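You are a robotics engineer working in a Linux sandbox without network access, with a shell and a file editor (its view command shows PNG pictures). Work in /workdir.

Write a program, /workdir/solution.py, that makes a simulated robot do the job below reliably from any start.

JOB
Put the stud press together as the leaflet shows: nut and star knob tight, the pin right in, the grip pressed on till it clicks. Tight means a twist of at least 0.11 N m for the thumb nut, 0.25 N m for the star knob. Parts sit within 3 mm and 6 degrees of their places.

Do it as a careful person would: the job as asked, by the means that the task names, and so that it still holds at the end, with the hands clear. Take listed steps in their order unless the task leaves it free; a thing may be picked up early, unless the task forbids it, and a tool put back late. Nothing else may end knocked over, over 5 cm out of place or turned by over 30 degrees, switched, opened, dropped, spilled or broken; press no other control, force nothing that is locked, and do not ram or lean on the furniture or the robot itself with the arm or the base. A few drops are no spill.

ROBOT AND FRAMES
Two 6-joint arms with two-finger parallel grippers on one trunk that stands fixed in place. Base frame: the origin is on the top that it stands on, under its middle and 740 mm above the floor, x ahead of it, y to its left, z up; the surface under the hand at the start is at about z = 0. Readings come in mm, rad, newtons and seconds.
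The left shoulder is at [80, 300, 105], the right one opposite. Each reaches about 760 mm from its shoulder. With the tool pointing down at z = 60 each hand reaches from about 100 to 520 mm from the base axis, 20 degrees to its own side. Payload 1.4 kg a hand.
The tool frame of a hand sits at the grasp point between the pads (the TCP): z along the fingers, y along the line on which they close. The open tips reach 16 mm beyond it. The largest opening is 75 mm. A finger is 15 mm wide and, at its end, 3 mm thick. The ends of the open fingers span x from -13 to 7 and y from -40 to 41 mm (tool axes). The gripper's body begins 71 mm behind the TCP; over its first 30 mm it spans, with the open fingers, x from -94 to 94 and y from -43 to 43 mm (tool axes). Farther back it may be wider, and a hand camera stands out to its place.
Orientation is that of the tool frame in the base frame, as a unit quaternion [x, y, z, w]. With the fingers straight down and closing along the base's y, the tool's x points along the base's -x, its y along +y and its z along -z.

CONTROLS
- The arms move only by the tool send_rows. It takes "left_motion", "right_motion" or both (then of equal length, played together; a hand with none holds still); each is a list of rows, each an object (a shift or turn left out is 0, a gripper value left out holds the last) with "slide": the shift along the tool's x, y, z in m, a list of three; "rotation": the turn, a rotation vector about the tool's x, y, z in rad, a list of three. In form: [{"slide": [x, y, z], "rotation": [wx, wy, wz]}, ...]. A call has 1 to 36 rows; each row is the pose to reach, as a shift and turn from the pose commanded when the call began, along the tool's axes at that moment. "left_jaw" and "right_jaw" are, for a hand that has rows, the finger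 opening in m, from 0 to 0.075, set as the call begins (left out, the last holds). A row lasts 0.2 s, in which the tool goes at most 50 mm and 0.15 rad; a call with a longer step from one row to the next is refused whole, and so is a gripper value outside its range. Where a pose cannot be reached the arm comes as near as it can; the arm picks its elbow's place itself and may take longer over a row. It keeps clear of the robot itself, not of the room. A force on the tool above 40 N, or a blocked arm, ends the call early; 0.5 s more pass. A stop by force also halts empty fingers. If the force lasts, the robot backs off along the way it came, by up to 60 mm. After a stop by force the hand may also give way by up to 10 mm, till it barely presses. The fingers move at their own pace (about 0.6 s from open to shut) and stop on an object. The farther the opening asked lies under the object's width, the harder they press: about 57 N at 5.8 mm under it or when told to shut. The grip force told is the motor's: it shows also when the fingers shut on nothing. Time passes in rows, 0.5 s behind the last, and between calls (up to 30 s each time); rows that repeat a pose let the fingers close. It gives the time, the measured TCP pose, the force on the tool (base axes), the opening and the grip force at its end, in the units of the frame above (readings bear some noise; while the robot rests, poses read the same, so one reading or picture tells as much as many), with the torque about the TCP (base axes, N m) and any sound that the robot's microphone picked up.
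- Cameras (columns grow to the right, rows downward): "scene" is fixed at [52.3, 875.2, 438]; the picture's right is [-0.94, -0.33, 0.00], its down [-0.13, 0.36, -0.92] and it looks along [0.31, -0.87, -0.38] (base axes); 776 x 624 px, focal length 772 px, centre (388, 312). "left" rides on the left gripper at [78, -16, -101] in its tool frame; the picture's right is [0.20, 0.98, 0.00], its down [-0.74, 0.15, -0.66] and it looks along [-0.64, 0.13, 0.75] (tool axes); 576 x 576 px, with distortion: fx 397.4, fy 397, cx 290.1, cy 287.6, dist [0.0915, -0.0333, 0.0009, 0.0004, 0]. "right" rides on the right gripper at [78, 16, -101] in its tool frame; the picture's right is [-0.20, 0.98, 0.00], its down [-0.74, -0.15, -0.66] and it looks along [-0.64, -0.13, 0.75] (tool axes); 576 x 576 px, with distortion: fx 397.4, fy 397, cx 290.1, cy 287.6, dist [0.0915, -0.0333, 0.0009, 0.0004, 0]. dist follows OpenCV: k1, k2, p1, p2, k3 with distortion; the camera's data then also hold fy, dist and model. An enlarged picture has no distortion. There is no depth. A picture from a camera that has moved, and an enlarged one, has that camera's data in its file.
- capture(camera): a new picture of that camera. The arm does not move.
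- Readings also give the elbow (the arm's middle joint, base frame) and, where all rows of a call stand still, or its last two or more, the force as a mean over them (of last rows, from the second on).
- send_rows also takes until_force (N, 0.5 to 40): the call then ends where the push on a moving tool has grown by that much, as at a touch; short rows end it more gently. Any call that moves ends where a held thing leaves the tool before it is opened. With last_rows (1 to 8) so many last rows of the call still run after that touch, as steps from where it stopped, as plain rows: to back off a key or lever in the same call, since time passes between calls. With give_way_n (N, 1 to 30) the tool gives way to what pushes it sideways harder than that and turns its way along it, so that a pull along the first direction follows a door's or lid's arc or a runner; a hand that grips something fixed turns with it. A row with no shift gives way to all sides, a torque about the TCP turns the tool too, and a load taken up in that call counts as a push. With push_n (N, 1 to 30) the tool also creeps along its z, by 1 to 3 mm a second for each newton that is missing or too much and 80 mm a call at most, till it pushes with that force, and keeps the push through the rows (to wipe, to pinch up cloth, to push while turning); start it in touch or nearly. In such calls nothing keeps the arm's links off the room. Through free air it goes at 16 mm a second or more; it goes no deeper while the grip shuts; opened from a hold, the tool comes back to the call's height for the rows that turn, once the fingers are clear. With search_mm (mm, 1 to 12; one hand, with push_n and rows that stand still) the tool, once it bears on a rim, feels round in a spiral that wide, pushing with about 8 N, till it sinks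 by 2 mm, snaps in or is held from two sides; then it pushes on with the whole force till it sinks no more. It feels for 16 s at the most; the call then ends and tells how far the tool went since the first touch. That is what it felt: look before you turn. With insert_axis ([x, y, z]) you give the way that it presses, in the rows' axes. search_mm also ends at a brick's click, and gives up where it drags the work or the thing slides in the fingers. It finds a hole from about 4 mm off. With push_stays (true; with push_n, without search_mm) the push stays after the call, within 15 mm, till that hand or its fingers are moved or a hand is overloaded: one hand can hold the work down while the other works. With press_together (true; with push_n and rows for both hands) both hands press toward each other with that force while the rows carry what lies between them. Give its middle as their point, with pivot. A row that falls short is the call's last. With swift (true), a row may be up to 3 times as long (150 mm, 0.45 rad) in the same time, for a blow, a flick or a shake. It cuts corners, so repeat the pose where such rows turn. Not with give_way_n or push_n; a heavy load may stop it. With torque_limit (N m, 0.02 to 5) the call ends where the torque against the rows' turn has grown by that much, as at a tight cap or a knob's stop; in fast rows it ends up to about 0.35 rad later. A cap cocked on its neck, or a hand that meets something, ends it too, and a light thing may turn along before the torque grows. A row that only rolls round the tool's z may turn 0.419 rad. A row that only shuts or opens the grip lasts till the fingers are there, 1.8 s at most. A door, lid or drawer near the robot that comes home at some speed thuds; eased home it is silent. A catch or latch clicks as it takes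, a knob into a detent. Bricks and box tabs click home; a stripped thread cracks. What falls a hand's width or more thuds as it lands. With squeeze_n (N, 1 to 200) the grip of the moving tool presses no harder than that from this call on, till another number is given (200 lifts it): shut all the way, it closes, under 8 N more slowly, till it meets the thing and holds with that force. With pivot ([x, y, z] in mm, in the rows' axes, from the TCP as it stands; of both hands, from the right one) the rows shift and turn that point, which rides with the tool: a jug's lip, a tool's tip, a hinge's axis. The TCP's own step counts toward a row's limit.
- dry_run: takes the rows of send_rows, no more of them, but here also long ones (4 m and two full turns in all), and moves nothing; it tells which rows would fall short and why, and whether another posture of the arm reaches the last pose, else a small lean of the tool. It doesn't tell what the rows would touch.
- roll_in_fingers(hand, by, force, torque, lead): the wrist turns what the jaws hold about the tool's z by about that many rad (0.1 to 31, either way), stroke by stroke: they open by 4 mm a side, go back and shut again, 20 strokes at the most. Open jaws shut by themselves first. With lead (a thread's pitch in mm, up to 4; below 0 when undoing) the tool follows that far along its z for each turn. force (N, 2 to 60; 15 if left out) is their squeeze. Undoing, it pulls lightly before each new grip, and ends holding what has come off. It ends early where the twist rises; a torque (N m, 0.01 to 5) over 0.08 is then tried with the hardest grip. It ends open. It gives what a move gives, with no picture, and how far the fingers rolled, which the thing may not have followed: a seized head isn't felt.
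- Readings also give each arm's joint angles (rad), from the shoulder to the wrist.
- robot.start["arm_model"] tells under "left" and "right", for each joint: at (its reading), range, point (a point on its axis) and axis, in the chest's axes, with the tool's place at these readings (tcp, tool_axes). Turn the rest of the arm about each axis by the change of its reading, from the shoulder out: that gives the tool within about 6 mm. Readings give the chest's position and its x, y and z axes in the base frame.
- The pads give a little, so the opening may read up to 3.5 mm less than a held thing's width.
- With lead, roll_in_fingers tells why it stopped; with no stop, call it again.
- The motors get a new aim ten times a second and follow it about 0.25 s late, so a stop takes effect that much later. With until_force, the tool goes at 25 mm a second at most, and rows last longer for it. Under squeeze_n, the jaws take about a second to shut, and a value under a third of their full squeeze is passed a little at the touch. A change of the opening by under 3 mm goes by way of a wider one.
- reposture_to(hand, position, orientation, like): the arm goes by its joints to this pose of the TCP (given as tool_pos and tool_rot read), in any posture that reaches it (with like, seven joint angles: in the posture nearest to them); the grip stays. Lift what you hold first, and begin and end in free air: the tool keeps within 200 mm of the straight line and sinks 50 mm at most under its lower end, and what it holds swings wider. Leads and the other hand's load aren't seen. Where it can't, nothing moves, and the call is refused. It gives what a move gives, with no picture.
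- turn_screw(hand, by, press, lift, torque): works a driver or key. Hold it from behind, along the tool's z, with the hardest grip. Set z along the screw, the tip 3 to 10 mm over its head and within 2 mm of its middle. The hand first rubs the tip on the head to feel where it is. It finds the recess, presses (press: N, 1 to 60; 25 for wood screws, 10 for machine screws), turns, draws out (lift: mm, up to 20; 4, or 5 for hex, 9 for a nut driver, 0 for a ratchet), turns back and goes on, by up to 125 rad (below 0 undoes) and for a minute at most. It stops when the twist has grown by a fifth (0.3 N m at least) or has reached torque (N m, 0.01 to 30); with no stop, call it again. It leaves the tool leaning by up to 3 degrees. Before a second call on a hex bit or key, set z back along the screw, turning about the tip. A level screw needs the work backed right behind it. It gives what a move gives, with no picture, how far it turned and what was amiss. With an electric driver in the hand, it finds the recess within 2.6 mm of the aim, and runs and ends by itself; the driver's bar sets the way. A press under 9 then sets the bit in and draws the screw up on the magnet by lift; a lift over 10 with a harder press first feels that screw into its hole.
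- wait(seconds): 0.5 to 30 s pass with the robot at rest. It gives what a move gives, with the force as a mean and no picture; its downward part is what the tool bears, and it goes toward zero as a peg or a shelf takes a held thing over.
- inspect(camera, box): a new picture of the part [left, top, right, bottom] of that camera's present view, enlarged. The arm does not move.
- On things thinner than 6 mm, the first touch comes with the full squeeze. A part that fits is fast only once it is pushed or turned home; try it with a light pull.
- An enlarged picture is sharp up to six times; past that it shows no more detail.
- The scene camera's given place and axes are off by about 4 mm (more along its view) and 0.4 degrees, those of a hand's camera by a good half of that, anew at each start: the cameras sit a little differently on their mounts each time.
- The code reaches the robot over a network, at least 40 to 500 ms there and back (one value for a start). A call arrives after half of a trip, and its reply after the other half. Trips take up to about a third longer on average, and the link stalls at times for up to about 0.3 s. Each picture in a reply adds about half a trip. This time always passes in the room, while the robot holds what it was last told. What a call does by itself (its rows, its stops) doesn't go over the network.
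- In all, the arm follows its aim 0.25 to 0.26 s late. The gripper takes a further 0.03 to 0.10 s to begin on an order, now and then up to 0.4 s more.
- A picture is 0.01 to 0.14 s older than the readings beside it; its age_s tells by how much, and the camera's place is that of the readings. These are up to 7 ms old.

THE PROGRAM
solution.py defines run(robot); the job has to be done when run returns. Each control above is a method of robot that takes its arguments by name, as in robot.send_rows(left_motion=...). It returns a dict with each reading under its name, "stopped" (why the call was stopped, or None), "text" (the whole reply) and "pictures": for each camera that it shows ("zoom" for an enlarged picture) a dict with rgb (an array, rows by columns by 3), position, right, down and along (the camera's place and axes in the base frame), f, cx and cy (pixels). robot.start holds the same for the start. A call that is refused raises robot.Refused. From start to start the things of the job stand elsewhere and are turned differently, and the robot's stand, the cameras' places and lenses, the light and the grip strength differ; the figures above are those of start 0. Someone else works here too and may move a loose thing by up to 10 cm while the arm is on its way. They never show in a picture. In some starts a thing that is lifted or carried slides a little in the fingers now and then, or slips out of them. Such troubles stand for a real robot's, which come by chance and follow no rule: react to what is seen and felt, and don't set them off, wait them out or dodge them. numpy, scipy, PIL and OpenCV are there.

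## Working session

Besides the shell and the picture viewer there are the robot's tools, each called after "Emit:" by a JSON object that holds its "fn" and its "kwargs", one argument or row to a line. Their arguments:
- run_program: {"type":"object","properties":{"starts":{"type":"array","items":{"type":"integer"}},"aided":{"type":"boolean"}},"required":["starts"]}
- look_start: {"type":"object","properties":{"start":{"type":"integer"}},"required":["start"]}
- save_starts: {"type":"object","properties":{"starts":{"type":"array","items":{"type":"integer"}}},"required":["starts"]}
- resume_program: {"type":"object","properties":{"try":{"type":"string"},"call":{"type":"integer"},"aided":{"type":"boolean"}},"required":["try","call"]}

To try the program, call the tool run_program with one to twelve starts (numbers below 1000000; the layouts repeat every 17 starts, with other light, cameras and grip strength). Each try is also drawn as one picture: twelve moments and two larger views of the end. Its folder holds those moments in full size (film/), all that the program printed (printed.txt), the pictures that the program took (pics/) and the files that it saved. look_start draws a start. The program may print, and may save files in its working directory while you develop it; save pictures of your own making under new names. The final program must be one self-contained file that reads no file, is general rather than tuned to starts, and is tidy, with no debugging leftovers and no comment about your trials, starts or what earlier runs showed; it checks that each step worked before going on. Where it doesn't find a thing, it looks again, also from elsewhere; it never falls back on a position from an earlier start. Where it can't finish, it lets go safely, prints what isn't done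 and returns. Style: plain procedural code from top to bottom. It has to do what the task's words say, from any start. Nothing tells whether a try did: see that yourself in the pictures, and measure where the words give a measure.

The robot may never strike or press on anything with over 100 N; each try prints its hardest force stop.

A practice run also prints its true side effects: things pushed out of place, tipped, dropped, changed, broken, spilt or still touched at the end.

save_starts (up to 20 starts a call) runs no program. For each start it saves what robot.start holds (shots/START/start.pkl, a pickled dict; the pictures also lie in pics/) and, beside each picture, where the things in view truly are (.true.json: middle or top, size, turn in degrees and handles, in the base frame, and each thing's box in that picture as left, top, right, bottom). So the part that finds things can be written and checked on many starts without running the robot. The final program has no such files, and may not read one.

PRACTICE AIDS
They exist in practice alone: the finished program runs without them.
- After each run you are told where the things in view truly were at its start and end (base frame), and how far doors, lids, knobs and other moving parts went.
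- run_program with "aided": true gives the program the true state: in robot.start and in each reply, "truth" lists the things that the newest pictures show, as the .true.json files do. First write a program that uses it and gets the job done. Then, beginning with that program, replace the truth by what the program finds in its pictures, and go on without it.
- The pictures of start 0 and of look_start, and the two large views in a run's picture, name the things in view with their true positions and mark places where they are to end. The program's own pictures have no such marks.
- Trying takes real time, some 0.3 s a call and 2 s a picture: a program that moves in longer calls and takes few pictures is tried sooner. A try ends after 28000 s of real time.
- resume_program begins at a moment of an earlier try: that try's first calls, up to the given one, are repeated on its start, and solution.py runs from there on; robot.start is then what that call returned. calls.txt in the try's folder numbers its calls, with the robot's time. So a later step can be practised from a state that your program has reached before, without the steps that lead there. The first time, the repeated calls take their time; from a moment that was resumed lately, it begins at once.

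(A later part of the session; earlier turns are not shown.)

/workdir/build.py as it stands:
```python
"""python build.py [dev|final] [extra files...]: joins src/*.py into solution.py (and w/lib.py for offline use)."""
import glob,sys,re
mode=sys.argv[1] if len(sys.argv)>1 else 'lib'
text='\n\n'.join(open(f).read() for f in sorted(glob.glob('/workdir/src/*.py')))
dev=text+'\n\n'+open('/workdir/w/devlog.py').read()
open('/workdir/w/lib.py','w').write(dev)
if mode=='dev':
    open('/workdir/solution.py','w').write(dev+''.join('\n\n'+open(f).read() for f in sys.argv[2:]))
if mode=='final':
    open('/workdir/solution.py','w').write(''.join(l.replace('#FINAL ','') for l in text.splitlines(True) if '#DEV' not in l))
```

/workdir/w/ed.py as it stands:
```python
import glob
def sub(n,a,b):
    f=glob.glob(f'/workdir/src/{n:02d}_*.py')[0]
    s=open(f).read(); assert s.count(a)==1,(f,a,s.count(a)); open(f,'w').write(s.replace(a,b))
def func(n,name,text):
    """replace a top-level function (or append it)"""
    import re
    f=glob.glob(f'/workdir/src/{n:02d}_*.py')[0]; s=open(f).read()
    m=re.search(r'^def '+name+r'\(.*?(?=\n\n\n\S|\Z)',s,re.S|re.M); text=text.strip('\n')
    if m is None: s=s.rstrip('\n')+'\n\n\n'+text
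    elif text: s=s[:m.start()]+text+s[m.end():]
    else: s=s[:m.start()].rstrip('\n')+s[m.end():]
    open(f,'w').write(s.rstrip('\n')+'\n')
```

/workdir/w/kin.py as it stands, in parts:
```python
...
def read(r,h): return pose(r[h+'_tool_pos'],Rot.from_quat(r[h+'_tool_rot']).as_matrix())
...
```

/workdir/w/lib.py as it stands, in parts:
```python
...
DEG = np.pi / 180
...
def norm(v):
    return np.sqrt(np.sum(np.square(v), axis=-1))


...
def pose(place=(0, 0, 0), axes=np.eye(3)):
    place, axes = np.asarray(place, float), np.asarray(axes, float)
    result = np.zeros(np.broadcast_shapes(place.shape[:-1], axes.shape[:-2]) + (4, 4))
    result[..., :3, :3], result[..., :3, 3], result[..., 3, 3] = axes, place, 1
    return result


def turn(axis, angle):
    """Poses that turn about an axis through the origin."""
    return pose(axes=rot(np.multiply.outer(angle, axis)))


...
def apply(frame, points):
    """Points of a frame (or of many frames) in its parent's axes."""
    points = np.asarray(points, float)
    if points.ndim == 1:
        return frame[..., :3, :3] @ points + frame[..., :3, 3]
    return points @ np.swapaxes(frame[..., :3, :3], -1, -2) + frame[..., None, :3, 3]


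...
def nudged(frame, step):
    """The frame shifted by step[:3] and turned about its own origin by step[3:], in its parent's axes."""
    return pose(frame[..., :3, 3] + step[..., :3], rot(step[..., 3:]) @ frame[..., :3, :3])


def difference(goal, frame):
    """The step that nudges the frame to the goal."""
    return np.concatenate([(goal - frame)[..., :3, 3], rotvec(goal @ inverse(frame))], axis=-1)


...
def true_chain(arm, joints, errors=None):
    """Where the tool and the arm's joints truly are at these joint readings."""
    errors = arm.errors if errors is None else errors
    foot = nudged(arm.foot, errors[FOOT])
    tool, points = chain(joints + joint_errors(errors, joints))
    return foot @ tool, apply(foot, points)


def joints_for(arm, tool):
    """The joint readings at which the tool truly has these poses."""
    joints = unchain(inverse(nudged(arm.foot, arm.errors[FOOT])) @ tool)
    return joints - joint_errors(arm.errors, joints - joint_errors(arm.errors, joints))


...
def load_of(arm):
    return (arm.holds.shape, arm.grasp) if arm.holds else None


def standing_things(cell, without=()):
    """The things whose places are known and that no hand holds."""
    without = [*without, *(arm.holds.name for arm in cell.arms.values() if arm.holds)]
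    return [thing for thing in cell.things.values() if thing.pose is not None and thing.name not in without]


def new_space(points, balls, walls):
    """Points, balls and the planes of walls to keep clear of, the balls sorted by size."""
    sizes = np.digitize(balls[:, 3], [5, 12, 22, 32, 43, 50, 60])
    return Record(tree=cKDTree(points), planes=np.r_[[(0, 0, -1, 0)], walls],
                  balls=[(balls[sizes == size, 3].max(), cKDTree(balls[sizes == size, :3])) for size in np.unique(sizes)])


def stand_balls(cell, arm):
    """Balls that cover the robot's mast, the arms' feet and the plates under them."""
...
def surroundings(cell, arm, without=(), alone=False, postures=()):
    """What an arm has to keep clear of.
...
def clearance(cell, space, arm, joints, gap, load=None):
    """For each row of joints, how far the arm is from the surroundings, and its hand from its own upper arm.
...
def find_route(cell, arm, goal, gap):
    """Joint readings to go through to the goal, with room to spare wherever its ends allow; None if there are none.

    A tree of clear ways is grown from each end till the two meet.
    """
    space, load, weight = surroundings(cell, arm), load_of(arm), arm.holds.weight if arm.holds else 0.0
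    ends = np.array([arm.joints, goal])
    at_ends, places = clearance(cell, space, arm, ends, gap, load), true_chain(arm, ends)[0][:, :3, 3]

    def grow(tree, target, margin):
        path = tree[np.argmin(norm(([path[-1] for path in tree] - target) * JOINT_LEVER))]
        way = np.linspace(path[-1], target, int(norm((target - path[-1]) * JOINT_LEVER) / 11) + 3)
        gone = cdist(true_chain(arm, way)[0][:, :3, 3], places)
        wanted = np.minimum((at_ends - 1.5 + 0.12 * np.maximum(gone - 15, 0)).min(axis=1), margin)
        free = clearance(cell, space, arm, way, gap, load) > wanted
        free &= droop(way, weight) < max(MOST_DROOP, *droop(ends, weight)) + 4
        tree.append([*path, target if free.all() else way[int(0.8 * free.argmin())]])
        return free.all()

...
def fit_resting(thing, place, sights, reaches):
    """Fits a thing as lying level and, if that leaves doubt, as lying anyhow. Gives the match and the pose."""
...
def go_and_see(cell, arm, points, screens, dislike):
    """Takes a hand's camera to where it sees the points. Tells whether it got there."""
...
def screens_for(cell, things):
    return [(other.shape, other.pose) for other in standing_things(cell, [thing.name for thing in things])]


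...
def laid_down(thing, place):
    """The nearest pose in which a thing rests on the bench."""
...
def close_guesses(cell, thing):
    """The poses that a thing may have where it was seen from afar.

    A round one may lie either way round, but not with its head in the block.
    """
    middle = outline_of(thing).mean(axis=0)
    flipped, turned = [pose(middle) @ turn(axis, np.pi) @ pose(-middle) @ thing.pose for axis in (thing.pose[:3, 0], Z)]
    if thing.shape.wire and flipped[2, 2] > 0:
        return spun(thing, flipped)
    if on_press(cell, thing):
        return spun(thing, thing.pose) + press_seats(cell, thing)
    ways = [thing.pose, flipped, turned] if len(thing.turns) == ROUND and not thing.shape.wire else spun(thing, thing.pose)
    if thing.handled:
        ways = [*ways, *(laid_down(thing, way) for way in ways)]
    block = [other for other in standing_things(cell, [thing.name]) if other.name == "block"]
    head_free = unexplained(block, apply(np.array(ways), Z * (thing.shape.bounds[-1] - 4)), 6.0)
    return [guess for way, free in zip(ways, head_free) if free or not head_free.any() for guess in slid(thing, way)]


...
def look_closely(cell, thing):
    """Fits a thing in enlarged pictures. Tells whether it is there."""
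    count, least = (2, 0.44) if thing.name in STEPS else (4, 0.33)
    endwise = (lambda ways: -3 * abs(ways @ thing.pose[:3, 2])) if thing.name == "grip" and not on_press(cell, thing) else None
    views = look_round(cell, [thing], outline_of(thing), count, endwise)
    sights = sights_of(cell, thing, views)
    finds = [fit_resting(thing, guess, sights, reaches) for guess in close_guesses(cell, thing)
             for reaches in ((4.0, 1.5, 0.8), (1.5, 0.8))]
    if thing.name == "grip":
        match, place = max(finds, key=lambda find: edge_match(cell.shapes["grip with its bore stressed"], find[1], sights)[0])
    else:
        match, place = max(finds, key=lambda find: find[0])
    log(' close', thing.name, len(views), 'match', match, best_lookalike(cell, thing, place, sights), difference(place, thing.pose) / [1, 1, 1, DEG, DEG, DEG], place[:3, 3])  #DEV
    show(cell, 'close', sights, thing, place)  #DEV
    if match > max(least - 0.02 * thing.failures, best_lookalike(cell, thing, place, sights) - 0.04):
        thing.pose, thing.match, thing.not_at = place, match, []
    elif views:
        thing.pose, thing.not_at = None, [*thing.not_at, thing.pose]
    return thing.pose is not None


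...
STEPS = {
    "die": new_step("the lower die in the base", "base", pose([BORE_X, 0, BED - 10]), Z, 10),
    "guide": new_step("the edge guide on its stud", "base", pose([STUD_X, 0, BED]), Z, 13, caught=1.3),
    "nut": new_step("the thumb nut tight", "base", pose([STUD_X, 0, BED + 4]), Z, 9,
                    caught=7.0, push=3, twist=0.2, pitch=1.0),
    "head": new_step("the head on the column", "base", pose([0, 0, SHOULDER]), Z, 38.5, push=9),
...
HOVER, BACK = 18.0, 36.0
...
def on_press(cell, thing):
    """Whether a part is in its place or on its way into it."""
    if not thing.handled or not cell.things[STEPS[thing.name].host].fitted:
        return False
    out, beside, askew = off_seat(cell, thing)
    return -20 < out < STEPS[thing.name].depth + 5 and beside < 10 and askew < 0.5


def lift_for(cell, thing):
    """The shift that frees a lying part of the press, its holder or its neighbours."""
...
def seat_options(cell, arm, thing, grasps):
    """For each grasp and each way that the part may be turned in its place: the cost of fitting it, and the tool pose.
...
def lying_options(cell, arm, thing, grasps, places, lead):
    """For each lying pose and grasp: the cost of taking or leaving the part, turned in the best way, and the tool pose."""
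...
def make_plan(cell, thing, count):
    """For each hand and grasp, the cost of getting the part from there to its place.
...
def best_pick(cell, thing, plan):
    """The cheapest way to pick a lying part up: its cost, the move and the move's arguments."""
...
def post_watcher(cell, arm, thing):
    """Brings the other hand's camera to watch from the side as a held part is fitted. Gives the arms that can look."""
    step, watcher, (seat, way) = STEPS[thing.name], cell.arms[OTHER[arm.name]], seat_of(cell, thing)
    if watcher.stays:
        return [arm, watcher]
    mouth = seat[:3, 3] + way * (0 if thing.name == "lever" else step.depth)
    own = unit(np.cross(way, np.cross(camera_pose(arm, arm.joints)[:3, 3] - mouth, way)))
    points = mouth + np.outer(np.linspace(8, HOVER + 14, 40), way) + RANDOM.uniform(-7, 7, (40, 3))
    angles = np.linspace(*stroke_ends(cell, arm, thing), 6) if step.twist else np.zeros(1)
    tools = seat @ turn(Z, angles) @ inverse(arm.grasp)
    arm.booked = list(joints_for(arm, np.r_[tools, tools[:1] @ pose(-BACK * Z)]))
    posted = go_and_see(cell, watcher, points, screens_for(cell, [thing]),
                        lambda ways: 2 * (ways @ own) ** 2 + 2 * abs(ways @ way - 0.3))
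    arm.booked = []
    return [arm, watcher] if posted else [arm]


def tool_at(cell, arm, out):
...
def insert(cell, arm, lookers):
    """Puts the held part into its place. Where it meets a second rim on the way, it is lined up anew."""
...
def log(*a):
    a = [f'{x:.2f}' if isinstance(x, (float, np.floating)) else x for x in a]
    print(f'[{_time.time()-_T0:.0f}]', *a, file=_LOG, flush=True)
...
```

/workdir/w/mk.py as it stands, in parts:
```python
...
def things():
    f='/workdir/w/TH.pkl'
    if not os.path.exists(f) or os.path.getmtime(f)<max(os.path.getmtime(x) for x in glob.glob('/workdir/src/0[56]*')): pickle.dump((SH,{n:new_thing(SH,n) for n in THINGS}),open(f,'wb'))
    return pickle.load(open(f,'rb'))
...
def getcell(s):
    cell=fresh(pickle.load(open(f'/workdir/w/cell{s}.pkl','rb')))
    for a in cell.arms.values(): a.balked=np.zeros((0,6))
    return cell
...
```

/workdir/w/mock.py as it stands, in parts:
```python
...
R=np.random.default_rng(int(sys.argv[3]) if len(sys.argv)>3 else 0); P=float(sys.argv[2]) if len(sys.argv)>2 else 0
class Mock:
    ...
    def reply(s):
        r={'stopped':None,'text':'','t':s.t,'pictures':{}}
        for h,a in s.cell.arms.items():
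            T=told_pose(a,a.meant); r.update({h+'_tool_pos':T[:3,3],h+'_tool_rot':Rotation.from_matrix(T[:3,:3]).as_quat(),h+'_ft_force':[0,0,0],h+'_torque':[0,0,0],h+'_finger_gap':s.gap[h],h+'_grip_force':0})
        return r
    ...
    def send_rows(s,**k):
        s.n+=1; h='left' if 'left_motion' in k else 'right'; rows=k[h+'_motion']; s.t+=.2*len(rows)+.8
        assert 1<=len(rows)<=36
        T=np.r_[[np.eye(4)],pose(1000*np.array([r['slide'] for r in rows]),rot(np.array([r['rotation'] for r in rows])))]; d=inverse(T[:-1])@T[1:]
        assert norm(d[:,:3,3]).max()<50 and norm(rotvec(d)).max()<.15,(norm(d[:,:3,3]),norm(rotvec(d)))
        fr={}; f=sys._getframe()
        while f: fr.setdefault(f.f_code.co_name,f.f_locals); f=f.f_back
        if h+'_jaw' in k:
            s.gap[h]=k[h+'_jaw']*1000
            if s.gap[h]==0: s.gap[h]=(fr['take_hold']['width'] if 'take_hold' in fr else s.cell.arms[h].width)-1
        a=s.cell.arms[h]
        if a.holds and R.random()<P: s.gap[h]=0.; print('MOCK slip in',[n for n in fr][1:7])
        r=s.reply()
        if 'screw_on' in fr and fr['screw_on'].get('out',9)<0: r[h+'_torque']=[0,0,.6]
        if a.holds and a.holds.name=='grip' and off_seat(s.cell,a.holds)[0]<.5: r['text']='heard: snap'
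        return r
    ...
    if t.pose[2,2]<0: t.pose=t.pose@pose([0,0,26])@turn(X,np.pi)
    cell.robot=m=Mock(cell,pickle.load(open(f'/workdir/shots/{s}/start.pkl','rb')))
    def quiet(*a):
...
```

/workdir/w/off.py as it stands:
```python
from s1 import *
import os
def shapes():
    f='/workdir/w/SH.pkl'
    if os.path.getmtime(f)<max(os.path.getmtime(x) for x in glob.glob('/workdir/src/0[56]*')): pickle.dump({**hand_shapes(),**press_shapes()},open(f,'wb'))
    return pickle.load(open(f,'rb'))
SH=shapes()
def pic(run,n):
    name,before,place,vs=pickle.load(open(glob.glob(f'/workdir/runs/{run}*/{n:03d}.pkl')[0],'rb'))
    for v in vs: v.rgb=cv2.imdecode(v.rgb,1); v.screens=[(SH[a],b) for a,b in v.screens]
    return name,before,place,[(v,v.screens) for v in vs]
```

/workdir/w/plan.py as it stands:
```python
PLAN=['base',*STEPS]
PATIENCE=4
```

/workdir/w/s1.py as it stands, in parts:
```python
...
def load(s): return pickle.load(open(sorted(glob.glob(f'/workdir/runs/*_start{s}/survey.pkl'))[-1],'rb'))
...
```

```bash
cd /workdir && python3 - <<'E'
import sys; sys.path.insert(0,'w')
from ed import *
sub(10,'''    if thing.handled:
        ways = [*ways, *(laid_down(thing, way) for way in ways)]
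''','')
sub(10,'''             for reaches in ((4.0, 1.5, 0.8), (1.5, 0.8))]
''','''             for reaches in ((4.0, 1.5, 0.8), (1.5, 0.8))]
    if thing.handled and not on_press(cell, thing):
        finds += [fit_resting(thing, laid_down(thing, place), sights, (8.0, 4.0, 1.5, 0.8))
                  for _, place in sorted(finds, key=lambda find: -find[0])[:4]]
''')
E
python3 build.py lib; cd w; python3 - <<'E'
from off import *
import lib
n,cell=pickle.load(open('/workdir/runs/028_start99/snap_797.pkl','rb'))
name,before,place,sights=pic('028_start99',1)
t=cell.things['pin']; t.pose=before
finds=[fit_resting(t,g,sights,r) for g in close_guesses(cell,t) for r in ((4.0, 1.5, 0.8), (1.5, 0.8))]
finds += [fit_resting(t, laid_down(t, place), sights, (8.0, 4.0, 1.5, 0.8)) for _, place in sorted(finds, key=lambda find: -find[0])[:4]]
for m,p in sorted(finds,key=lambda f:-f[0])[:5]: print(m,apply(p,t.shape.middle),p[:3,2])
for t in cell.things.values():
    if t.name in STEPS:
        for r in t.rests:
            P=pose([300,20,0])@turn(Z,2.9)@r@t.turns[-1]
            Q=nudged(P,[0,0,9,.1,.1,0]); d=difference(laid_down(t,Q),P)
            print(t.name,d[:3].round(1),(d[3:]/DEG).round(1),end=' | ')
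        print()
n,cell=pickle.load(open('/workdir/runs/028_start99/snap_983.pkl','rb'))
left,right=cell.arms.values(); pin=cell.things['pin']
c,t=seat_options(cell,left,pin,pin.grasps); print('with',c.min())
E
grep -n "reserved" ../src/*.py | cut -c1-170
```

```text
0.7483252703245923 [ 274.47 -127.83    8.31] [0.66 0.74 0.13]
0.7483229894821284 [ 274.48 -127.83    8.29] [0.66 0.74 0.13]
0.7417226439718476 [ 274.45 -127.84    8.37] [0.67 0.73 0.13]
0.7071471907427307 [ 274.34 -127.81    8.55] [0.67 0.73 0.13]
0.5615854367737868 [ 272.75 -127.17    9.58] [ 0.84  0.54 -0.08]
../src/02_arm.py:121:                  holds=None, grasp=None, width=0.0, stays=False, booked=[], reserved=[], came=[PARK],
../src/11_planning.py:99:        space = surroundings(cell, arm, [thing.name], True, cell.arms[OTHER[arm.name]].reserved)
../src/13_assembling.py:378:    left.reserved, options = [], [(np.inf, [])]
../src/13_assembling.py:381:        right.reserved = [joints_for(right, tools[k, 0])]
../src/13_assembling.py:386:    left.reserved, right.reserved = min(options, key=lambda option: option[0])[1], []
../src/13_assembling.py:400:        right.reserved = []
../src/13_assembling.py:412:    right.reserved = [joints_for(right, fetch(cell, lever)[1])]
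../src/13_assembling.py:432:    left.reserved = right.reserved = []Traceback (most recent call last):
  File "<stdin>", line 13, in <module>
  File "/workdir/w/lib.py", line 79, in nudged
    return pose(frame[..., :3, 3] + step[..., :3], rot(step[..., 3:]) @ frame[..., :3, :3])
                                    ~~~~^^^^^^^^^
TypeError: list indices must be integers or slices, not tuple
```

```bash
cd /workdir/w; python3 - <<'E'
from off import *
import lib
n,cell=pickle.load(open('/workdir/runs/028_start99/snap_983.pkl','rb'))
for t in cell.things.values():
    if t.name in STEPS:
        for r in t.rests:
            P=pose([300,20,0])@turn(Z,2.9)@r@t.turns[-1]
            Q=nudged(P,np.array([0,0,9,.1,.1,0])); d=difference(laid_down(t,Q),P)
            print(t.name,norm(d[:3]).round(1),norm(d[3:]/DEG).round(1),end=' | ')
        print()
left,right=cell.arms.values(); pin=cell.things['pin']
c,t=seat_options(cell,left,pin,pin.grasps); print('with',c.min())
E
sed -n 372,436p ../src/13_assembling.py
```

```text
head 3.9 0.0 | head 5.6 0.0 | head 0.5 0.0 | head 0.2 0.0 | head 6.8 0.0 | 
lever 0.3 0.0 | lever 0.3 0.0 | lever 0.3 0.0 | lever 1.0 0.0 | lever 1.0 0.0 | lever 9.7 0.0 | lever 0.5 0.0 | lever 0.4 0.0 | lever 0.7 0.0 | 
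grip 5.6 0.0 | grip 0.3 0.0 | grip 5.6 0.0 | 
ram 8.6 0.0 | ram 0.7 0.0 | ram 8.6 0.0 | 
knob 2.0 0.0 | knob 0.8 0.0 | knob 0.7 0.0 | knob 0.0 0.0 | knob 2.0 0.0 | 
guide 0.9 0.0 | guide 0.6 0.0 | guide 0.6 0.0 | guide 1.5 0.0 | guide 0.2 0.0 | 
spring 1.9 0.0 | spring 0.1 0.0 | spring 1.9 0.0 | 
nut 2.2 0.0 | nut 0.5 0.0 | nut 0.1 0.0 | nut 2.2 0.0 | 
die 2.0 0.0 | die 0.7 13.2 | die 0.2 0.0 | die 2.0 0.0 | 
pin 4.0 0.0 | pin 0.4 14.9 | pin 4.0 0.0 | 
with 1.1988709924203373
    fit_part(cell, spring)


def reserve_room(cell):
    """Chooses a posture for the hand with the pin that leaves the hand with the lever a good one too."""
    (left, right), lever, pin = cell.arms.values(), cell.things["lever"], cell.things["pin"]
    left.reserved, options = [], [(np.inf, [])]
    costs, tools = seat_options(cell, right, lever, lever.grasps)
    for k in np.argsort(costs[:, 0])[:40:5]:
        right.reserved = [joints_for(right, tools[k, 0])]
        pin_costs, pin_tools = seat_options(cell, left, pin, pin.grasps)
        ends = shifted(pin_tools.reshape(-1, 4, 4)[pin_costs.argmin()], np.outer([0, 45], seat_of(cell, pin)[1]))
        options.append((costs[k, 0] + pin_costs.min(), joints_for(left, ends)))
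    log('  reserve', [round(float(option[0]), 1) for option in options])  #DEV
    left.reserved, right.reserved = min(options, key=lambda option: option[0])[1], []


def lay_out_pin(cell):
    """Sees to it that the left hand can get the pin without the right one's help."""
    (left, right), pin = cell.arms.values(), cell.things["pin"]
    if not (left.holds or holder_of(cell, pin)):
        locate(cell, pin)
        if lying_options(cell, left, pin, pin.grasps, pin.pose[None], lift_for(cell, pin))[0].min() < 4:
            return
        if right.holds:
            set_aside(cell, right)
            pin.checked = False
    if not left.holds:
        right.reserved = []
        fetch(cell, pin)


def fit_lever(cell, lever):
    """The lever would tip out of its fork, so the right hand goes on holding it there; the left has the pin ready."""
    (left, right), pin = cell.arms.values(), cell.things["pin"]
    lay_out_pin(cell)
    if not holder_of(cell, lever):
        if left.holds:
            set_aside(cell, left)
        reserve_room(cell)
    right.reserved = [joints_for(right, fetch(cell, lever)[1])]
    snapshot(cell, 'got lever')  #DEV
    fetch(cell, pin)
    lookers = fetch_and_insert(cell, lever)[1]
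    if line_up(cell, right, lookers, 0.0, 0.6, seat_of(cell, pin)[1]) > 1.8:
        raise Trouble("the lever's hole is not in line with the fork's")
    right.stays = lever.fitted = True


def fit_pin(cell, pin):
    """Puts the pin through fork and lever, lets go of both, and presses the pin right in."""
    left, right = cell.arms.values()
    if not in_place(cell, pin, 12.0 if right.stays else 22.0):
        if not right.stays:
            cell.things["lever"].fitted = False
            raise Trouble("the lever is without its pin")
        fetch_and_insert(cell, pin)
        back_off(cell, left, left.width + LEAVE)
    if right.stays:
        back_off(cell, right, right.width + SPARE)
    left.reserved = right.reserved = []
    snapshot(cell, 'pin in')  #DEV
    press_in(cell, pin, 1.2)
    pin.fitted = True
```

```bash
cd /workdir && python3 build.py dev w/plan.py
```

```text
(no output)
```

Emit:
{"fn": "resume_program", "kwargs": {
  "try": "027_start99",
  "call": 747
}}

```text
start 99: the program ran to its end; ended at 2196 s after 94 calls; force stops 4, the hardest at 44 N; side effects: none; picture: runs/029_start99/film.png
truly, at the start (base frame, mm): lower die middle [270.0, 163.0, 37.0], turned -84.0 degrees; edge guide middle [273.0, -175.0, 10.0], turned 2.0 degrees; press head middle [449.0, -277.0, 48.0], turned 149.0 degrees; return spring middle [455.0, -191.0, 13.0], turned -113.0 degrees; press ram middle [275.0, 118.0, 58.0], turned -84.0 degrees; press lever middle [180.0, -281.0, 16.0], turned 11.0 degrees; pivot pin middle [369.0, 46.0, 22.0], turned 149.0 degrees; thumb nut middle [116.0, 95.0, 12.0], turned -30.0 degrees; star knob middle [155.0, 38.0, 13.0], turned 149.0 degrees; lever grip middle [235.0, -260.0, 23.0],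 turned 11.0 degrees; letter s type middle [375.0, 433.0, 24.0], turned -90.0 degrees; type stick middle [375.0, 475.0, 9.0], turned -90.0 degrees; letter l type middle [280.0, 475.0, 24.0], turned -90.0 degrees; lever rest middle [206.0, -266.0, 9.0], turned -79.0 degrees; parts block middle [275.0, 118.0, 18.0], turned -84.0 degrees; type stick middle [280.0, 475.0, 9.0], turned -90.0 degrees
truly, at the end (base frame, mm): lower die middle [350.0, -98.0, 25.0], turned -18.0 degrees; edge guide middle [350.0, -56.0, 34.0], turned -91.0 degrees; press head middle [349.0, -52.0, 153.0], turned -92.0 degrees; return spring middle [347.0, -97.0, 158.0], turned -133.0 degrees; press ram middle [347.0, -98.0, 125.0], turned -103.0 degrees; press lever middle [372.0, -426.0, 7.0], turned 128.0 degrees; pivot pin middle [274.0, -134.0, 6.0], turned -55.0 degrees; thumb nut middle [350.0, -53.0, 40.0], turned -88.0 degrees; star knob middle [349.0, -12.0, 158.0], turned -108.0 degrees; lever grip middle [235.0, -260.0, 23.0], turned 11.0 degrees; lever rest middle [206.0, -266.0, 9.0], turned -79.0 degrees; parts block middle [275.0, 117.0, 18.0], turned -84.0 degrees; type stick middle [280.0, 475.0, 9.0], turned -90.0 degrees; letter z type middle [280.0, 517.0, 24.0], turned -90.0 degrees; type stick middle [375.0, 475.0, 9.0], turned -90.0 degrees; letter t type middle [375.0, 517.0, 24.0], turned -90.0 degrees
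Trouble: the left arm fell short: stopped in row 23 (left hand): the force on the tool passed its limit at 41 N (the readings are from after the stop); the commanded pose is now the measured one
Trouble: the left arm fell short: stopped in row 21 (left hand): the force on the tool passed its limit at 42 N (the readings are from after the stop); the commanded pose is now the measured one
Trouble: the left arm fell short: stopped in row 22 (left hand): the force on the tool passed its limit at 42 N (the readings are from after the stop); the commanded pose is now the measured one
Trouble: the left arm fell short: stopped in row 22 (left hand): the force on the tool passed its limit at 44 N (the readings are from after the stop); the commanded pose is now the measured one
Not done: the lever in its fork, the pin right in, the grip clicked on.
```

```bash
cd /workdir; grep -v "settle\|anchor\|  pic " runs/029_start99/log.txt | cut -c1-260; grep -n "passed its limit" runs/029_start99/replies.txt | cut -c1-30; ls runs/029_start99/film runs/029_start99/*.pkl
```

```text
[0] RESUMED ['/workdir/runs/027_start99/snap_747.pkl', '1899.8', '1152.8'] 1899.80
[16] SNAP before lever call 748 t 1908.80 cpu 8.50
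[124] hunt pin (0.69, 277, -125, 7, -0.1) (0.67, 279, -127, 4, -0.1) (0.67, 276, -126, 6, 0.1)
[162]  close pin 2 match 0.70 0.00 [-0.66 -4.17 -4.77 12.81 -3.87  7.58] [ 255.91 -148.37    4.55]
[193]   grasp lever 1 match 0.54 [-3.27 -0.35 -0.65 -0.09 -4.29 -0.05] gap 18.90
[215]  close pin 2 match 0.85 0.00 [ 0.1   1.45  0.2  -0.01  0.01 -0.09] [ 256.01 -146.92    4.75]
[225]  plan pin 10.28 pick_up left 24
[240] STOP left stopped in row 23 (left hand): the force on the tool passed its limit at 41 N (the readings are from after the stop); the commanded pose is now the measured one [-0.1 -0.5  4.6] 
[240] TROUBLE the left arm fell short: stopped in row 23 (left hand): the force on the tool passed its limit at 41 N (the readings are from after the stop); the commanded pose is now the measured one 
[251] SNAP before lever call 820 t 2116.80 cpu 51.65
[260]  plan pin 10.28 pick_up left 24
[270] STOP left stopped in row 21 (left hand): the force on the tool passed its limit at 42 N (the readings are from after the stop); the commanded pose is now the measured one [-0.1 -1.   5.8] 
[270] TROUBLE the left arm fell short: stopped in row 21 (left hand): the force on the tool passed its limit at 42 N (the readings are from after the stop); the commanded pose is now the measured one 
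[282] SNAP before lever call 826 t 2140.50 cpu 60.68
[293]  plan pin 10.28 pick_up left 24
[303] STOP left stopped in row 22 (left hand): the force on the tool passed its limit at 42 N (the readings are from after the stop); the commanded pose is now the measured one [ 1.2 -1.9  4.8] 
[303] TROUBLE the left arm fell short: stopped in row 22 (left hand): the force on the tool passed its limit at 42 N (the readings are from after the stop); the commanded pose is now the measured one 
[313] SNAP before lever call 832 t 2167.10 cpu 72.43
[322]  plan pin 10.28 pick_up left 24
[333] STOP left stopped in row 22 (left hand): the force on the tool passed its limit at 44 N (the readings are from after the stop); the commanded pose is now the measured one [-0.8  1.4  3.7] 
[333] TROUBLE the left arm fell short: stopped in row 22 (left hand): the force on the tool passed its limit at 44 N (the readings are from after the stop); the commanded pose is now the measured one 
1080:stopped in row 23 (left h
1221:stopped in row 21 (left h
1362:stopped in row 22 (left h
1503:stopped in row 22 (left h
runs/029_start99/001.pkl
runs/029_start99/002.pkl
runs/029_start99/003.pkl
runs/029_start99/snap_748.pkl
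runs/029_start99/snap_820.pkl
runs/029_start99/snap_826.pkl
runs/029_start99/snap_832.pkl

runs/029_start99/film:
00_1899s.png
01_1899s.png
02_2016s.png
03_2016s.png
04_2016s.png
05_2016s.png
06_2131s.png
07_2131s.png
08_2131s.png
09_2131s.png
10_2196s.png
11_2196s.png
```

```bash
cd /workdir && sed -n 1010,1150p runs/029_start99/replies.txt | grep -v "^right_\|^chest\|^$\|torque\|grip_force\|allow" | cut -c1-200; cd w; python3 - <<'E'
from off import *
import lib
n,cell=pickle.load(open('/workdir/runs/029_start99/snap_820.pkl','rb'))
left,right=cell.arms.values(); pin=cell.things['pin']
plan=make_plan(cell,pin,24)
c,mv,args=best_pick(cell,pin,plan); print(c,args[0].name,args[2])
for arm in (left,right):
    costs,tools=lying_options(cell,arm,pin,pin.grasps,pin.pose[None],lift_for(cell,pin))
    k=np.argmin(costs[0]+plan.values[arm.name]); print(arm.name,costs[0,k],plan.values[arm.name][k],costs.min())
    T=tools[0,k]; J=joints_for(arm,np.array([T,T@pose(-BACK*Z)])); print(T,J/DEG, clearance(cell,surroundings(cell,arm,['pin']),arm,J,29.))
print(cell.things['base'].pose)
E
```

```text
# 812 send_rows {'right_motion': 24} 
t: 2083.8
left_tool_pos: [224.7, 298.5, 230.9]
left_tool_rot: [0.002, 0.949, -0.001, 0.316]
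left_ft_force: [-0.3, 0.4, -0.4]
left_mean force: [0.25, -0.22, -0.36]
left_finger_gap: 4.0
left_joint angles: [0.014, -0.707, 0.0, 1.911, 1.293, 1.578, 0.009]
left_elbow: [-91.1, 302.1, 305.8]
# 813 inspect {'camera': 'right', 'box': [231, 87, 351, 207]} 
4.82 times; it has an f, cx and cy of its own
# 814 send_rows {'right_motion': 14} 
t: 2101.3
left_tool_pos: [224.7, 298.6, 231.1]
left_tool_rot: [0.002, 0.949, -0.001, 0.316]
left_ft_force: [-0.1, -0.6, 0.9]
left_mean force: [0.0, -0.19, -0.3]
left_finger_gap: 4.0
left_joint angles: [0.014, -0.707, 0.0, 1.911, 1.293, 1.578, 0.009]
left_elbow: [-91.1, 302.1, 305.8]
# 815 send_rows {'left_motion': 25, 'left_jaw': 0.029} 
t: 2106.6
left_tool_pos: [334.5, -7.2, 184.3]
left_tool_rot: [0.789, 0.527, 0.292, 0.119]
left_ft_force: [-0.1, -0.5, 4.6]
left_finger_gap: 31.5
left_joint angles: [1.148, 0.473, 0.0, 1.197, 1.309, 2.196, -0.869]
left_elbow: [117.0, 172.0, 340.0]
stops so far: 1, the hardest at 41 N
stopped in row 23 (left hand): the force on the tool passed its limit at 41 N (the readings are from after the stop); the commanded pose is now the measured one
# 816 wait {'seconds': 0.5} 
t: 2107.7
left_tool_pos: [336.7, -7.9, 184.0]
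left_tool_rot: [0.791, 0.527, 0.285, 0.122]
left_ft_force: [-1.9, 2.4, 3.7]
left_mean force: [-1.85, 2.64, 3.83]
left_finger_gap: 30.4
left_joint angles: [1.14, 0.469, 0.0, 1.197, 1.297, 2.18, -0.883]
left_elbow: [118.1, 173.1, 341.0]
stops so far: 1, the hardest at 41 N
# 817 send_rows {'left_motion': 3} 
t: 2109.0
left_tool_pos: [337.3, -8.6, 183.0]
left_tool_rot: [0.796, 0.526, 0.27, 0.126]
left_ft_force: [-2.5, 1.8, 4.1]
left_mean force: [-1.64, 1.03, 3.96]
left_finger_gap: 30.4
left_joint angles: [1.131, 0.459, 0.0, 1.204, 1.285, 2.147, -0.901]
left_elbow: [117.9, 176.1, 342.0]
stops so far: 1, the hardest at 41 N
# 818 send_rows {'left_motion': 3, 'squeeze_n': 200.0, 'left_jaw': 0.037399999999999996} 
t: 2110.4
left_tool_pos: [336.9, -9.2, 182.8]
left_tool_rot: [0.798, 0.526, 0.268, 0.123]
left_ft_force: [-2.3, 4.2, 3.0]
left_mean force: [-2.32, 3.38, 2.4]
left_finger_gap: 37.4
left_joint angles: [1.131, 0.463, 0.0, 1.196, 1.292, 2.142, -0.901]
left_elbow: [119.0, 174.8, 341.1]
10.284821261990523 left [[   0.66    0.7     0.28  279.55]
 [   0.74   -0.67   -0.08 -116.54]
 [   0.13    0.26   -0.96   20.02]
 [   0.      0.      0.      1.  ]]
left 5.283856124871736 5.000965137118786 5.184805164113614
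[[   0.66    0.7     0.28  279.55]
 [   0.74   -0.67   -0.08 -116.54]
 [   0.13    0.26   -0.96   20.02]
 [   0.      0.      0.      1.  ]] [[-73.76  41.83  59.13  63.12 -12.83  60.14]
 [-74.86  39.24  55.6   69.52 -13.    59.02]] [-58.79 -59.68]
right 1.844658760747409 9.802937589403479 1.844658760747409
[[  -0.53   -0.75    0.41  276.55]
 [  -0.59    0.67    0.45 -123.98]
 [  -0.61   -0.     -0.79   17.97]
 [   0.      0.      0.      1.  ]] [[ 33.46 -10.83 132.44  25.28  -8.34 -11.26]
 [ 31.87 -20.01 131.47  35.66  -9.28 -12.57]] [ 1.44 22.  ]
[[  0.01   1.     0.   346.24]
 [ -1.     0.01  -0.    -5.65]
 [ -0.    -0.     1.     0.94]
 [  0.     0.     0.     1.  ]]
```

View /workdir/runs/029_start99/film/06_2131s.png

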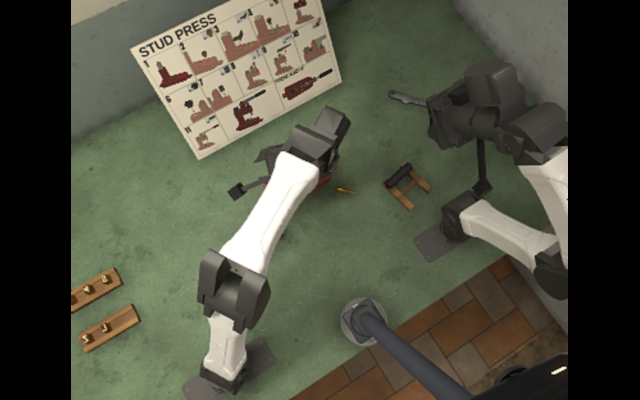

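```bash
cd /workdir && grep -l "passed its limit" runs/0[12]*/log.txt; grep -c "passed its limit" $(grep -l "passed its limit" runs/0[12]*/log.txt); cd w; python3 - <<'E'
from off import *
for f in ('027_start99/snap_734','027_start99/snap_747','028_start99/snap_983','029_start99/snap_820'):
    n,cell=pickle.load(open(f'/workdir/runs/{f}.pkl','rb'))
    print(f,[(a.name,len(a.booked),len(a.reserved),len(a.balked)) for a in cell.arms.values()])
E
```

```text
runs/014_start0/log.txt
runs/027_start97/log.txt
runs/029_start99/log.txt
runs/014_start0/log.txt:6
runs/027_start97/log.txt:2
runs/029_start99/log.txt:8
027_start99/snap_734 [('left', 0, 2, 0), ('right', 0, 1, 0)]
027_start99/snap_747 [('left', 0, 2, 0), ('right', 2, 1, 0)]
028_start99/snap_983 [('left', 0, 2, 0), ('right', 2, 1, 0)]
029_start99/snap_820 [('left', 0, 2, 0), ('right', 2, 0, 0)]
```

```bash
cd /workdir && python3 - <<'E'
import sys; sys.path.insert(0,'w')
from ed import *
sub(13,'''    posted = go_and_see(cell, watcher, points, screens_for(cell, [thing]),
                        lambda ways: 2 * (ways @ own) ** 2 + 2 * abs(ways @ way - 0.3))
    arm.booked = []
''','''    try:
        posted = go_and_see(cell, watcher, points, screens_for(cell, [thing]),
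                            lambda ways: 2 * (ways @ own) ** 2 + 2 * abs(ways @ way - 0.3))
    finally:
        arm.booked = []
''')
sub(8,'''true_chain(arm, ends)[0][:, :3, 3]

''','''true_chain(arm, ends)[0][:, :3, 3]
    if at_ends.min() < 0: log('ENDS', at_ends, arm.name, [f.function for f in __import__('inspect').stack(0)[1:5]])  #DEV

''')
E
python3 build.py lib; cd w; (SHOW=TROUBLE,ENDS python3 mock.py 0,1,2,3,4,5,6,7,8 0.01 1 > /tmp/m1.txt 2>&1 &) ; SHOW=TROUBLE,ENDS python3 mock.py 9,10,11,12,13,14,15,16 0.01 2 > /tmp/m2.txt 2>&1; echo done
```

```text
done
```

```bash
cd /workdir; pgrep -af mock; cut -c1-200 /tmp/m1.txt | tail -20; cut -c1-200 /tmp/m2.txt | tail -20
```

```text
MOCK slip in ['send', 'trace', 'slide', 'settle', 'pick_up', 'fetch']
Trouble: the ram slipped out of the fingers
[32] TROUBLE the ram slipped out of the fingers 
MOCK slip in ['send', 'trace', 'slide', 'settle', 'hand_over', 'fetch']
Trouble: the lever slipped out of the fingers
[80] TROUBLE the lever slipped out of the fingers 
[90] ENDS [22.   -3.34] right ['travel', 'hand_over', 'fetch', 'fit_lever']
The press is put together.
LAYOUT 0 unfitted [] calls 593 pics 269 t 2083 cpu 110
Traceback (most recent call last):
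  File "/workdir/w/mock.py", line 40, in <module>
    cell=getcell(s); cell.things['base'].fitted=cell.things['base'].checked=True
  File "/workdir/w/mk.py", line 30, in getcell
    cell=fresh(pickle.load(open(f'/workdir/w/cell{s}.pkl','rb')))
                           ~~~~^^^^^^^^^^^^^^^^^^^^^^^^^^^^^^^^
FileNotFoundError: [Errno 2] No such file or directory: '/workdir/w/cell1.pkl'
Traceback (most recent call last):
  File "/workdir/w/mock.py", line 40, in <module>
    cell=getcell(s); cell.things['base'].fitted=cell.things['base'].checked=True
  File "/workdir/w/mk.py", line 30, in getcell
    cell=fresh(pickle.load(open(f'/workdir/w/cell{s}.pkl','rb')))
                           ~~~~^^^^^^^^^^^^^^^^^^^^^^^^^^^^^^^^
FileNotFoundError: [Errno 2] No such file or directory: '/workdir/w/cell9.pkl'
```

```bash
cd /workdir/w; ls cell*.pkl; cat mk.py; for r in ../runs/02[3-7]_*; do s=${r##*start}; echo -n "$r:$((s%17)):$(grep 'SNAP before die' $r/log.txt | head -1 | awk '{print $6}') "; done
```

```text
cell0.pkl
cell10.pkl
cell12.pkl
cell13.pkl
cell14.pkl
cell16.pkl
cell18.pkl
cell2.pkl
cell22.pkl
cell23.pkl
cell26.pkl
cell28.pkl
cell3.pkl
cell4.pkl
cell6.pkl
cell7.pkl
cell8.pkl
"""rebuild cell{s}.pkl from the latest survey of a start with the present code"""
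from off import *
import copy
def things():
    f='/workdir/w/TH.pkl'
    if not os.path.exists(f) or os.path.getmtime(f)<max(os.path.getmtime(x) for x in glob.glob('/workdir/src/0[56]*')): pickle.dump((SH,{n:new_thing(SH,n) for n in THINGS}),open(f,'wb'))
    return pickle.load(open(f,'rb'))
def fresh(cell):
    sh,th=things(); cell.shapes=sh
    for n,t in th.items():
        o=getattr(cell,'things',{}).get(n)
        if o is not None: t.pose,t.fitted,t.checked=o.pose,getattr(o,'fitted',False),getattr(o,'checked',False)
    cell.things=th
    for k,v in dict(clutter=np.zeros((1,3)),walls=np.array([(0,-1,0,-500.)]),clicked=False).items():
        if not hasattr(cell,k): setattr(cell,k,v)
    for a in cell.arms.values():
        for k,v in dict(bias=np.zeros(6),meant=a.joints,trim=np.zeros(6),run_up=None,holds=None,grasp=None,width=0.,stays=False,booked=[],reserved=[],came=[PARK]).items():
            if not hasattr(a,k): setattr(a,k,v)
        if a.holds: a.holds=th[a.holds.name]
    return cell
def surveyed(s):
    cell,views,_,_=load(s); fresh(cell)
    for t in cell.things.values(): t.pose=None
    if '006_' in sorted(glob.glob(f'/workdir/runs/*_start{s}/survey.pkl'))[-1]: calibrate(cell,views)
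    for v in views:
        arm=cell.arms[v.camera]; v.screens=hand_pieces(cell,arm,true_chain(arm,v.joints)[0],v.gap)[:3]; v.colours=None; v.shades=None
    for a in cell.arms.values(): a.joints=a.motors=a.meant=PARK.copy(); a.tool=true_chain(a,PARK)[0]
    return cell,views
def getcell(s):
    cell=fresh(pickle.load(open(f'/workdir/w/cell{s}.pkl','rb')))
    for a in cell.arms.values(): a.balked=np.zeros((0,6))
    return cell
if __name__=='__main__':
    for s in map(int,sys.argv[1:]):
        cell,views=surveyed(s); search(cell,views,cell.things["base"])
        print('LAYOUT',s,'missing',[n for n,t in cell.things.items() if t.pose is None],cell.walls[:,3],len(cell.clutter))
        pickle.dump(cell,open(f'cell{s}.pkl','wb'))
../runs/023_start65:14: ../runs/024_start65:14: ../runs/025_start69:1:89 ../runs/025_start70:2:89 ../runs/025_start71:3:89 ../runs/025_start72:4:89 ../runs/025_start73:5:91 ../runs/025_start74:6:89 ../runs/025_start75:7:89 ../runs/025_start76:8:89 ../runs/026_start77:9:90 ../runs/026_start78:10:91 ../runs/026_start79:11:89 ../runs/026_start80:12:90 ../runs/026_start81:13:91 ../runs/026_start82:14:90 ../runs/026_start83:15:91 ../runs/026_start84:16:89 ../runs/027_start100:15:90 ../runs/027_start85:0:90 ../runs/027_start88:3:90 ../runs/027_start91:6:90 ../runs/027_start93:8:90 ../runs/027_start97:12:90 ../runs/027_start98:13:91 ../runs/027_start99:14:90 
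```

```bash
cd /workdir/w; python3 - <<'E'
s=open('mock.py').read()
s=s.replace('''    cell=getcell(s); cell.things''','''    if s>=69:
        r=sorted(glob.glob(f'/workdir/runs/02[5-7]_start{s}'))[-1]; n=[l for l in open(r+'/log.txt') if 'SNAP before die' in l][0].split()[5]
        cell=pickle.load(open(f'{r}/snap_{n}.pkl','rb'))[1]
    else: cell=getcell(s)
    cell.things''')
s=s.replace("shots/{s}/start.pkl","shots/0/start.pkl")
s=s.replace('''        r=s.reply()
        if 'screw_on\'''','''        r=s.reply()
        if R.random()<float(os.environ.get('Q',0)): r['stopped']='mock force stop'; r[h+'_ft_force']=[30,0,0]; print('MOCK stop in',[n for n in fr][1:7])
        if 'travel' in fr and 'trace' in fr:
            c=s.cell; sp=new_space(np.concatenate([c.clutter]+[apply(t.pose,t.shape.skin) for t in standing_things(c)]),np.array(stand_balls(c,a)),c.walls)
            cl=clearance(c,sp,a,fr['trace']['joints'],a.gap,load_of(a))
            if cl.min()<0: print('MOCK NEAR',cl.round(0),[n for n in fr][3:8])
        if 'screw_on\'''')
open('mock.py','w').write(s)
E
(Q=0.003 SHOW=TROUBLE,ENDS python3 mock.py 69,70,71,72,73,74,75,76,77 0.01 1 > /tmp/m1.txt 2>&1 &) ; Q=0.003 SHOW=TROUBLE,ENDS python3 mock.py 78,79,80,81,82,83,84,85 0.01 2 > /tmp/m2.txt 2>&1; while pgrep -f mock.py >/dev/null; do sleep 5; done; echo done
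```

```text
Still running in the background as job /tmp/bash_jobs.1000/0862dbaf0002 (pid 13270).
```

```bash
pgrep -af "python3 mock"; grep -h "LAYOUT\|ENDS\|NEAR\|Traceback\|Error" /tmp/m1.txt /tmp/m2.txt | cut -c1-220
```

```text
KeyError: 'base with its die'
[12] TROUBLE 'base with its die' Traceback (most recent call last):
KeyError: 'base with its die'
KeyError: 'base with its die'
[13] TROUBLE 'base with its die' Traceback (most recent call last):
KeyError: 'base with its die'
KeyError: 'base with its die'
[17] TROUBLE 'base with its die' Traceback (most recent call last):
KeyError: 'base with its die'
KeyError: 'base with its die'
[18] TROUBLE 'base with its die' Traceback (most recent call last):
KeyError: 'base with its die'
KeyError: 'base with its die'
[21] TROUBLE 'base with its die' Traceback (most recent call last):
KeyError: 'base with its die'
KeyError: 'base with its die'
[22] TROUBLE 'base with its die' Traceback (most recent call last):
KeyError: 'base with its die'
KeyError: 'base with its die'
[26] TROUBLE 'base with its die' Traceback (most recent call last):
KeyError: 'base with its die'
LAYOUT 69 unfitted ['guide', 'nut', 'head', 'knob', 'spring', 'ram', 'lever', 'pin', 'grip'] calls 153 pics 60 t 489 cpu 27
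KeyError: 'base with its die'
[37] TROUBLE 'base with its die' Traceback (most recent call last):
KeyError: 'base with its die'
KeyError: 'base with its die'
[41] TROUBLE 'base with its die' Traceback (most recent call last):
KeyError: 'base with its die'
KeyError: 'base with its die'
[45] TROUBLE 'base with its die' Traceback (most recent call last):
KeyError: 'base with its die'
KeyError: 'base with its die'
[48] TROUBLE 'base with its die' Traceback (most recent call last):
KeyError: 'base with its die'
KeyError: 'base with its die'
[49] TROUBLE 'base with its die' Traceback (most recent call last):
KeyError: 'base with its die'
KeyError: 'base with its die'
[52] TROUBLE 'base with its die' Traceback (most recent call last):
KeyError: 'base with its die'
LAYOUT 70 unfitted ['guide', 'nut', 'head', 'knob', 'spring', 'ram', 'lever', 'pin', 'grip'] calls 143 pics 67 t 426 cpu 25
KeyError: 'base with its die'
[71] TROUBLE 'base with its die' Traceback (most recent call last):
KeyError: 'base with its die'
KeyError: 'base with its die'
[74] TROUBLE 'base with its die' Traceback (most recent call last):
KeyError: 'base with its die'
KeyError: 'base with its die'
[78] TROUBLE 'base with its die' Traceback (most recent call last):
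KeyError: 'base with its die'
KeyError: 'base with its die'
[79] TROUBLE 'base with its die' Traceback (most recent call last):
KeyError: 'base with its die'
KeyError: 'base with its die'
[82] TROUBLE 'base with its die' Traceback (most recent call last):
KeyError: 'base with its die'
KeyError: 'base with its die'
[84] TROUBLE 'base with its die' Traceback (most recent call last):
KeyError: 'base with its die'
KeyError: 'base with its die'
[87] TROUBLE 'base with its die' Traceback (most recent call last):
KeyError: 'base with its die'
LAYOUT 71 unfitted ['guide', 'nut', 'head', 'knob', 'spring', 'ram', 'lever', 'pin', 'grip'] calls 145 pics 60 t 445 cpu 34
KeyError: 'base with its die'
[97] TROUBLE 'base with its die' Traceback (most recent call last):
KeyError: 'base with its die'
KeyError: 'base with its die'
[98] TROUBLE 'base with its die' Traceback (most recent call last):
KeyError: 'base with its die'
KeyError: 'base with its die'
[104] TROUBLE 'base with its die' Traceback (most recent call last):
KeyError: 'base with its die'
KeyError: 'base with its die'
[106] TROUBLE 'base with its die' Traceback (most recent call last):
KeyError: 'base with its die'
KeyError: 'base with its die'
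[113] TROUBLE 'base with its die' Traceback (most recent call last):
KeyError: 'base with its die'
KeyError: 'base with its die'
[116] TROUBLE 'base with its die' Traceback (most recent call last):
KeyError: 'base with its die'
LAYOUT 72 unfitted ['guide', 'nut', 'head', 'knob', 'spring', 'ram', 'lever', 'pin', 'grip'] calls 204 pics 103 t 664 cpu 28
KeyError: 'base with its die'
[130] TROUBLE 'base with its die' Traceback (most recent call last):
KeyError: 'base with its die'
KeyError: 'base with its die'
[132] TROUBLE 'base with its die' Traceback (most recent call last):
KeyError: 'base with its die'
KeyError: 'base with its die'
[139] TROUBLE 'base with its die' Traceback (most recent call last):
KeyError: 'base with its die'
KeyError: 'base with its die'
[140] TROUBLE 'base with its die' Traceback (most recent call last):
KeyError: 'base with its die'
KeyError: 'base with its die'
[152] TROUBLE 'base with its die' Traceback (most recent call last):
KeyError: 'base with its die'
KeyError: 'base with its die'
[154] TROUBLE 'base with its die' Traceback (most recent call last):
KeyError: 'base with its die'
KeyError: 'base with its die'
[164] TROUBLE 'base with its die' Traceback (most recent call last):
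KeyError: 'base with its die'
LAYOUT 73 unfitted ['guide', 'nut', 'head', 'knob', 'spring', 'ram', 'lever', 'pin', 'grip'] calls 160 pics 68 t 523 cpu 51
KeyError: 'base with its die'
[174] TROUBLE 'base with its die' Traceback (most recent call last):
KeyError: 'base with its die'
KeyError: 'base with its die'
[176] TROUBLE 'base with its die' Traceback (most recent call last):
KeyError: 'base with its die'
KeyError: 'base with its die'
[184] TROUBLE 'base with its die' Traceback (most recent call last):
KeyError: 'base with its die'
KeyError: 'base with its die'
[186] TROUBLE 'base with its die' Traceback (most recent call last):
KeyError: 'base with its die'
LAYOUT 74 unfitted ['guide', 'nut', 'head', 'knob', 'spring', 'ram', 'lever', 'pin', 'grip'] calls 265 pics 118 t 838 cpu 62
LAYOUT 75 unfitted ['die', 'guide', 'nut', 'head', 'knob', 'spring', 'ram', 'lever', 'pin', 'grip'] calls 69 pics 54 t 282 cpu 149
KeyError: 'base with its die'
[389] TROUBLE 'base with its die' Traceback (most recent call last):
KeyError: 'base with its die'
KeyError: 'base with its die'
[390] TROUBLE 'base with its die' Traceback (most recent call last):
KeyError: 'base with its die'
KeyError: 'base with its die'
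[397] TROUBLE 'base with its die' Traceback (most recent call last):
KeyError: 'base with its die'
KeyError: 'base with its die'
[398] TROUBLE 'base with its die' Traceback (most recent call last):
KeyError: 'base with its die'
KeyError: 'base with its die'
[406] TROUBLE 'base with its die' Traceback (most recent call last):
KeyError: 'base with its die'
KeyError: 'base with its die'
[408] TROUBLE 'base with its die' Traceback (most recent call last):
KeyError: 'base with its die'
LAYOUT 76 unfitted ['guide', 'nut', 'head', 'knob', 'spring', 'ram', 'lever', 'pin', 'grip'] calls 191 pics 124 t 708 cpu 38
[458] ENDS [22.   -2.16] right ['travel', 'hand_over', 'fetch', 'fit_lever']
[460] ENDS [-2.6 22. ] right ['travel', 'park', 'pick_up', 'fetch']
LAYOUT 77 unfitted [] calls 468 pics 205 t 1564 cpu 61
LAYOUT 78 unfitted [] calls 502 pics 194 t 1655 cpu 90
```

```bash
kill -- -$(cat /tmp/bash_jobs.1000/0862dbaf0002/pid) 2>/dev/null; tail -5 /tmp/m2.txt | cut -c1-200; grep -B22 "LAYOUT 75" /tmp/m1.txt | grep TROUBLE | cut -c1-150; cd /workdir/w; sed -i "s#,'rb'))\[1\]#,'rb'))[1]; cell.shapes['base with its die']=SH['base with its die']#" mock.py; grep -n "its die" mock.py | cut -c1-80; grep -n "hunt die\|close die\|plan die\|TROUBLE" ../runs/025_start75/log.txt | head
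```

```text
MOCK stop in ['send', 'jaws', 'let_go', 'back_off', 'shove_free', 'fetch']
Trouble: the left arm fell short: mock force stop
[211] TROUBLE the left arm fell short: mock force stop 
Trouble: no way was found to get the pin to its place
[800] TROUBLE no way was found to get the pin to its place 
[196] TROUBLE the left arm fell short: mock force stop 
[230] TROUBLE no way was found to get the guide to its place 
[242] TROUBLE the die slipped out of the fingers 
[270] TROUBLE the die cannot be reached 
[294] TROUBLE the die cannot be reached 
[315] TROUBLE the die cannot be reached 
[338] TROUBLE the die cannot be reached 
[358] TROUBLE the die cannot be reached 
[380] TROUBLE the die cannot be reached 
47:        cell=pickle.load(open(f'{r}/snap_{n}.pkl','rb'))[1]; cell.shapes['bas
16:[211] hunt die (0.8, 288, 216, 40, 1.0) (0.34, 329, 137, 40, 1.0)
22:[250]  close die 2 match 0.91 0.71 [ 0.36 -0.18  0.74 -0.01 -0.   -5.6 ] [288.7  216.42  26.84]
24:[251]  plan die 3.72 pick_up left 0
35:[264]  plan die 0.76 None left 0
191:[504] TROUBLE the guide would not go in
307:[664] TROUBLE the guide would not go in
```

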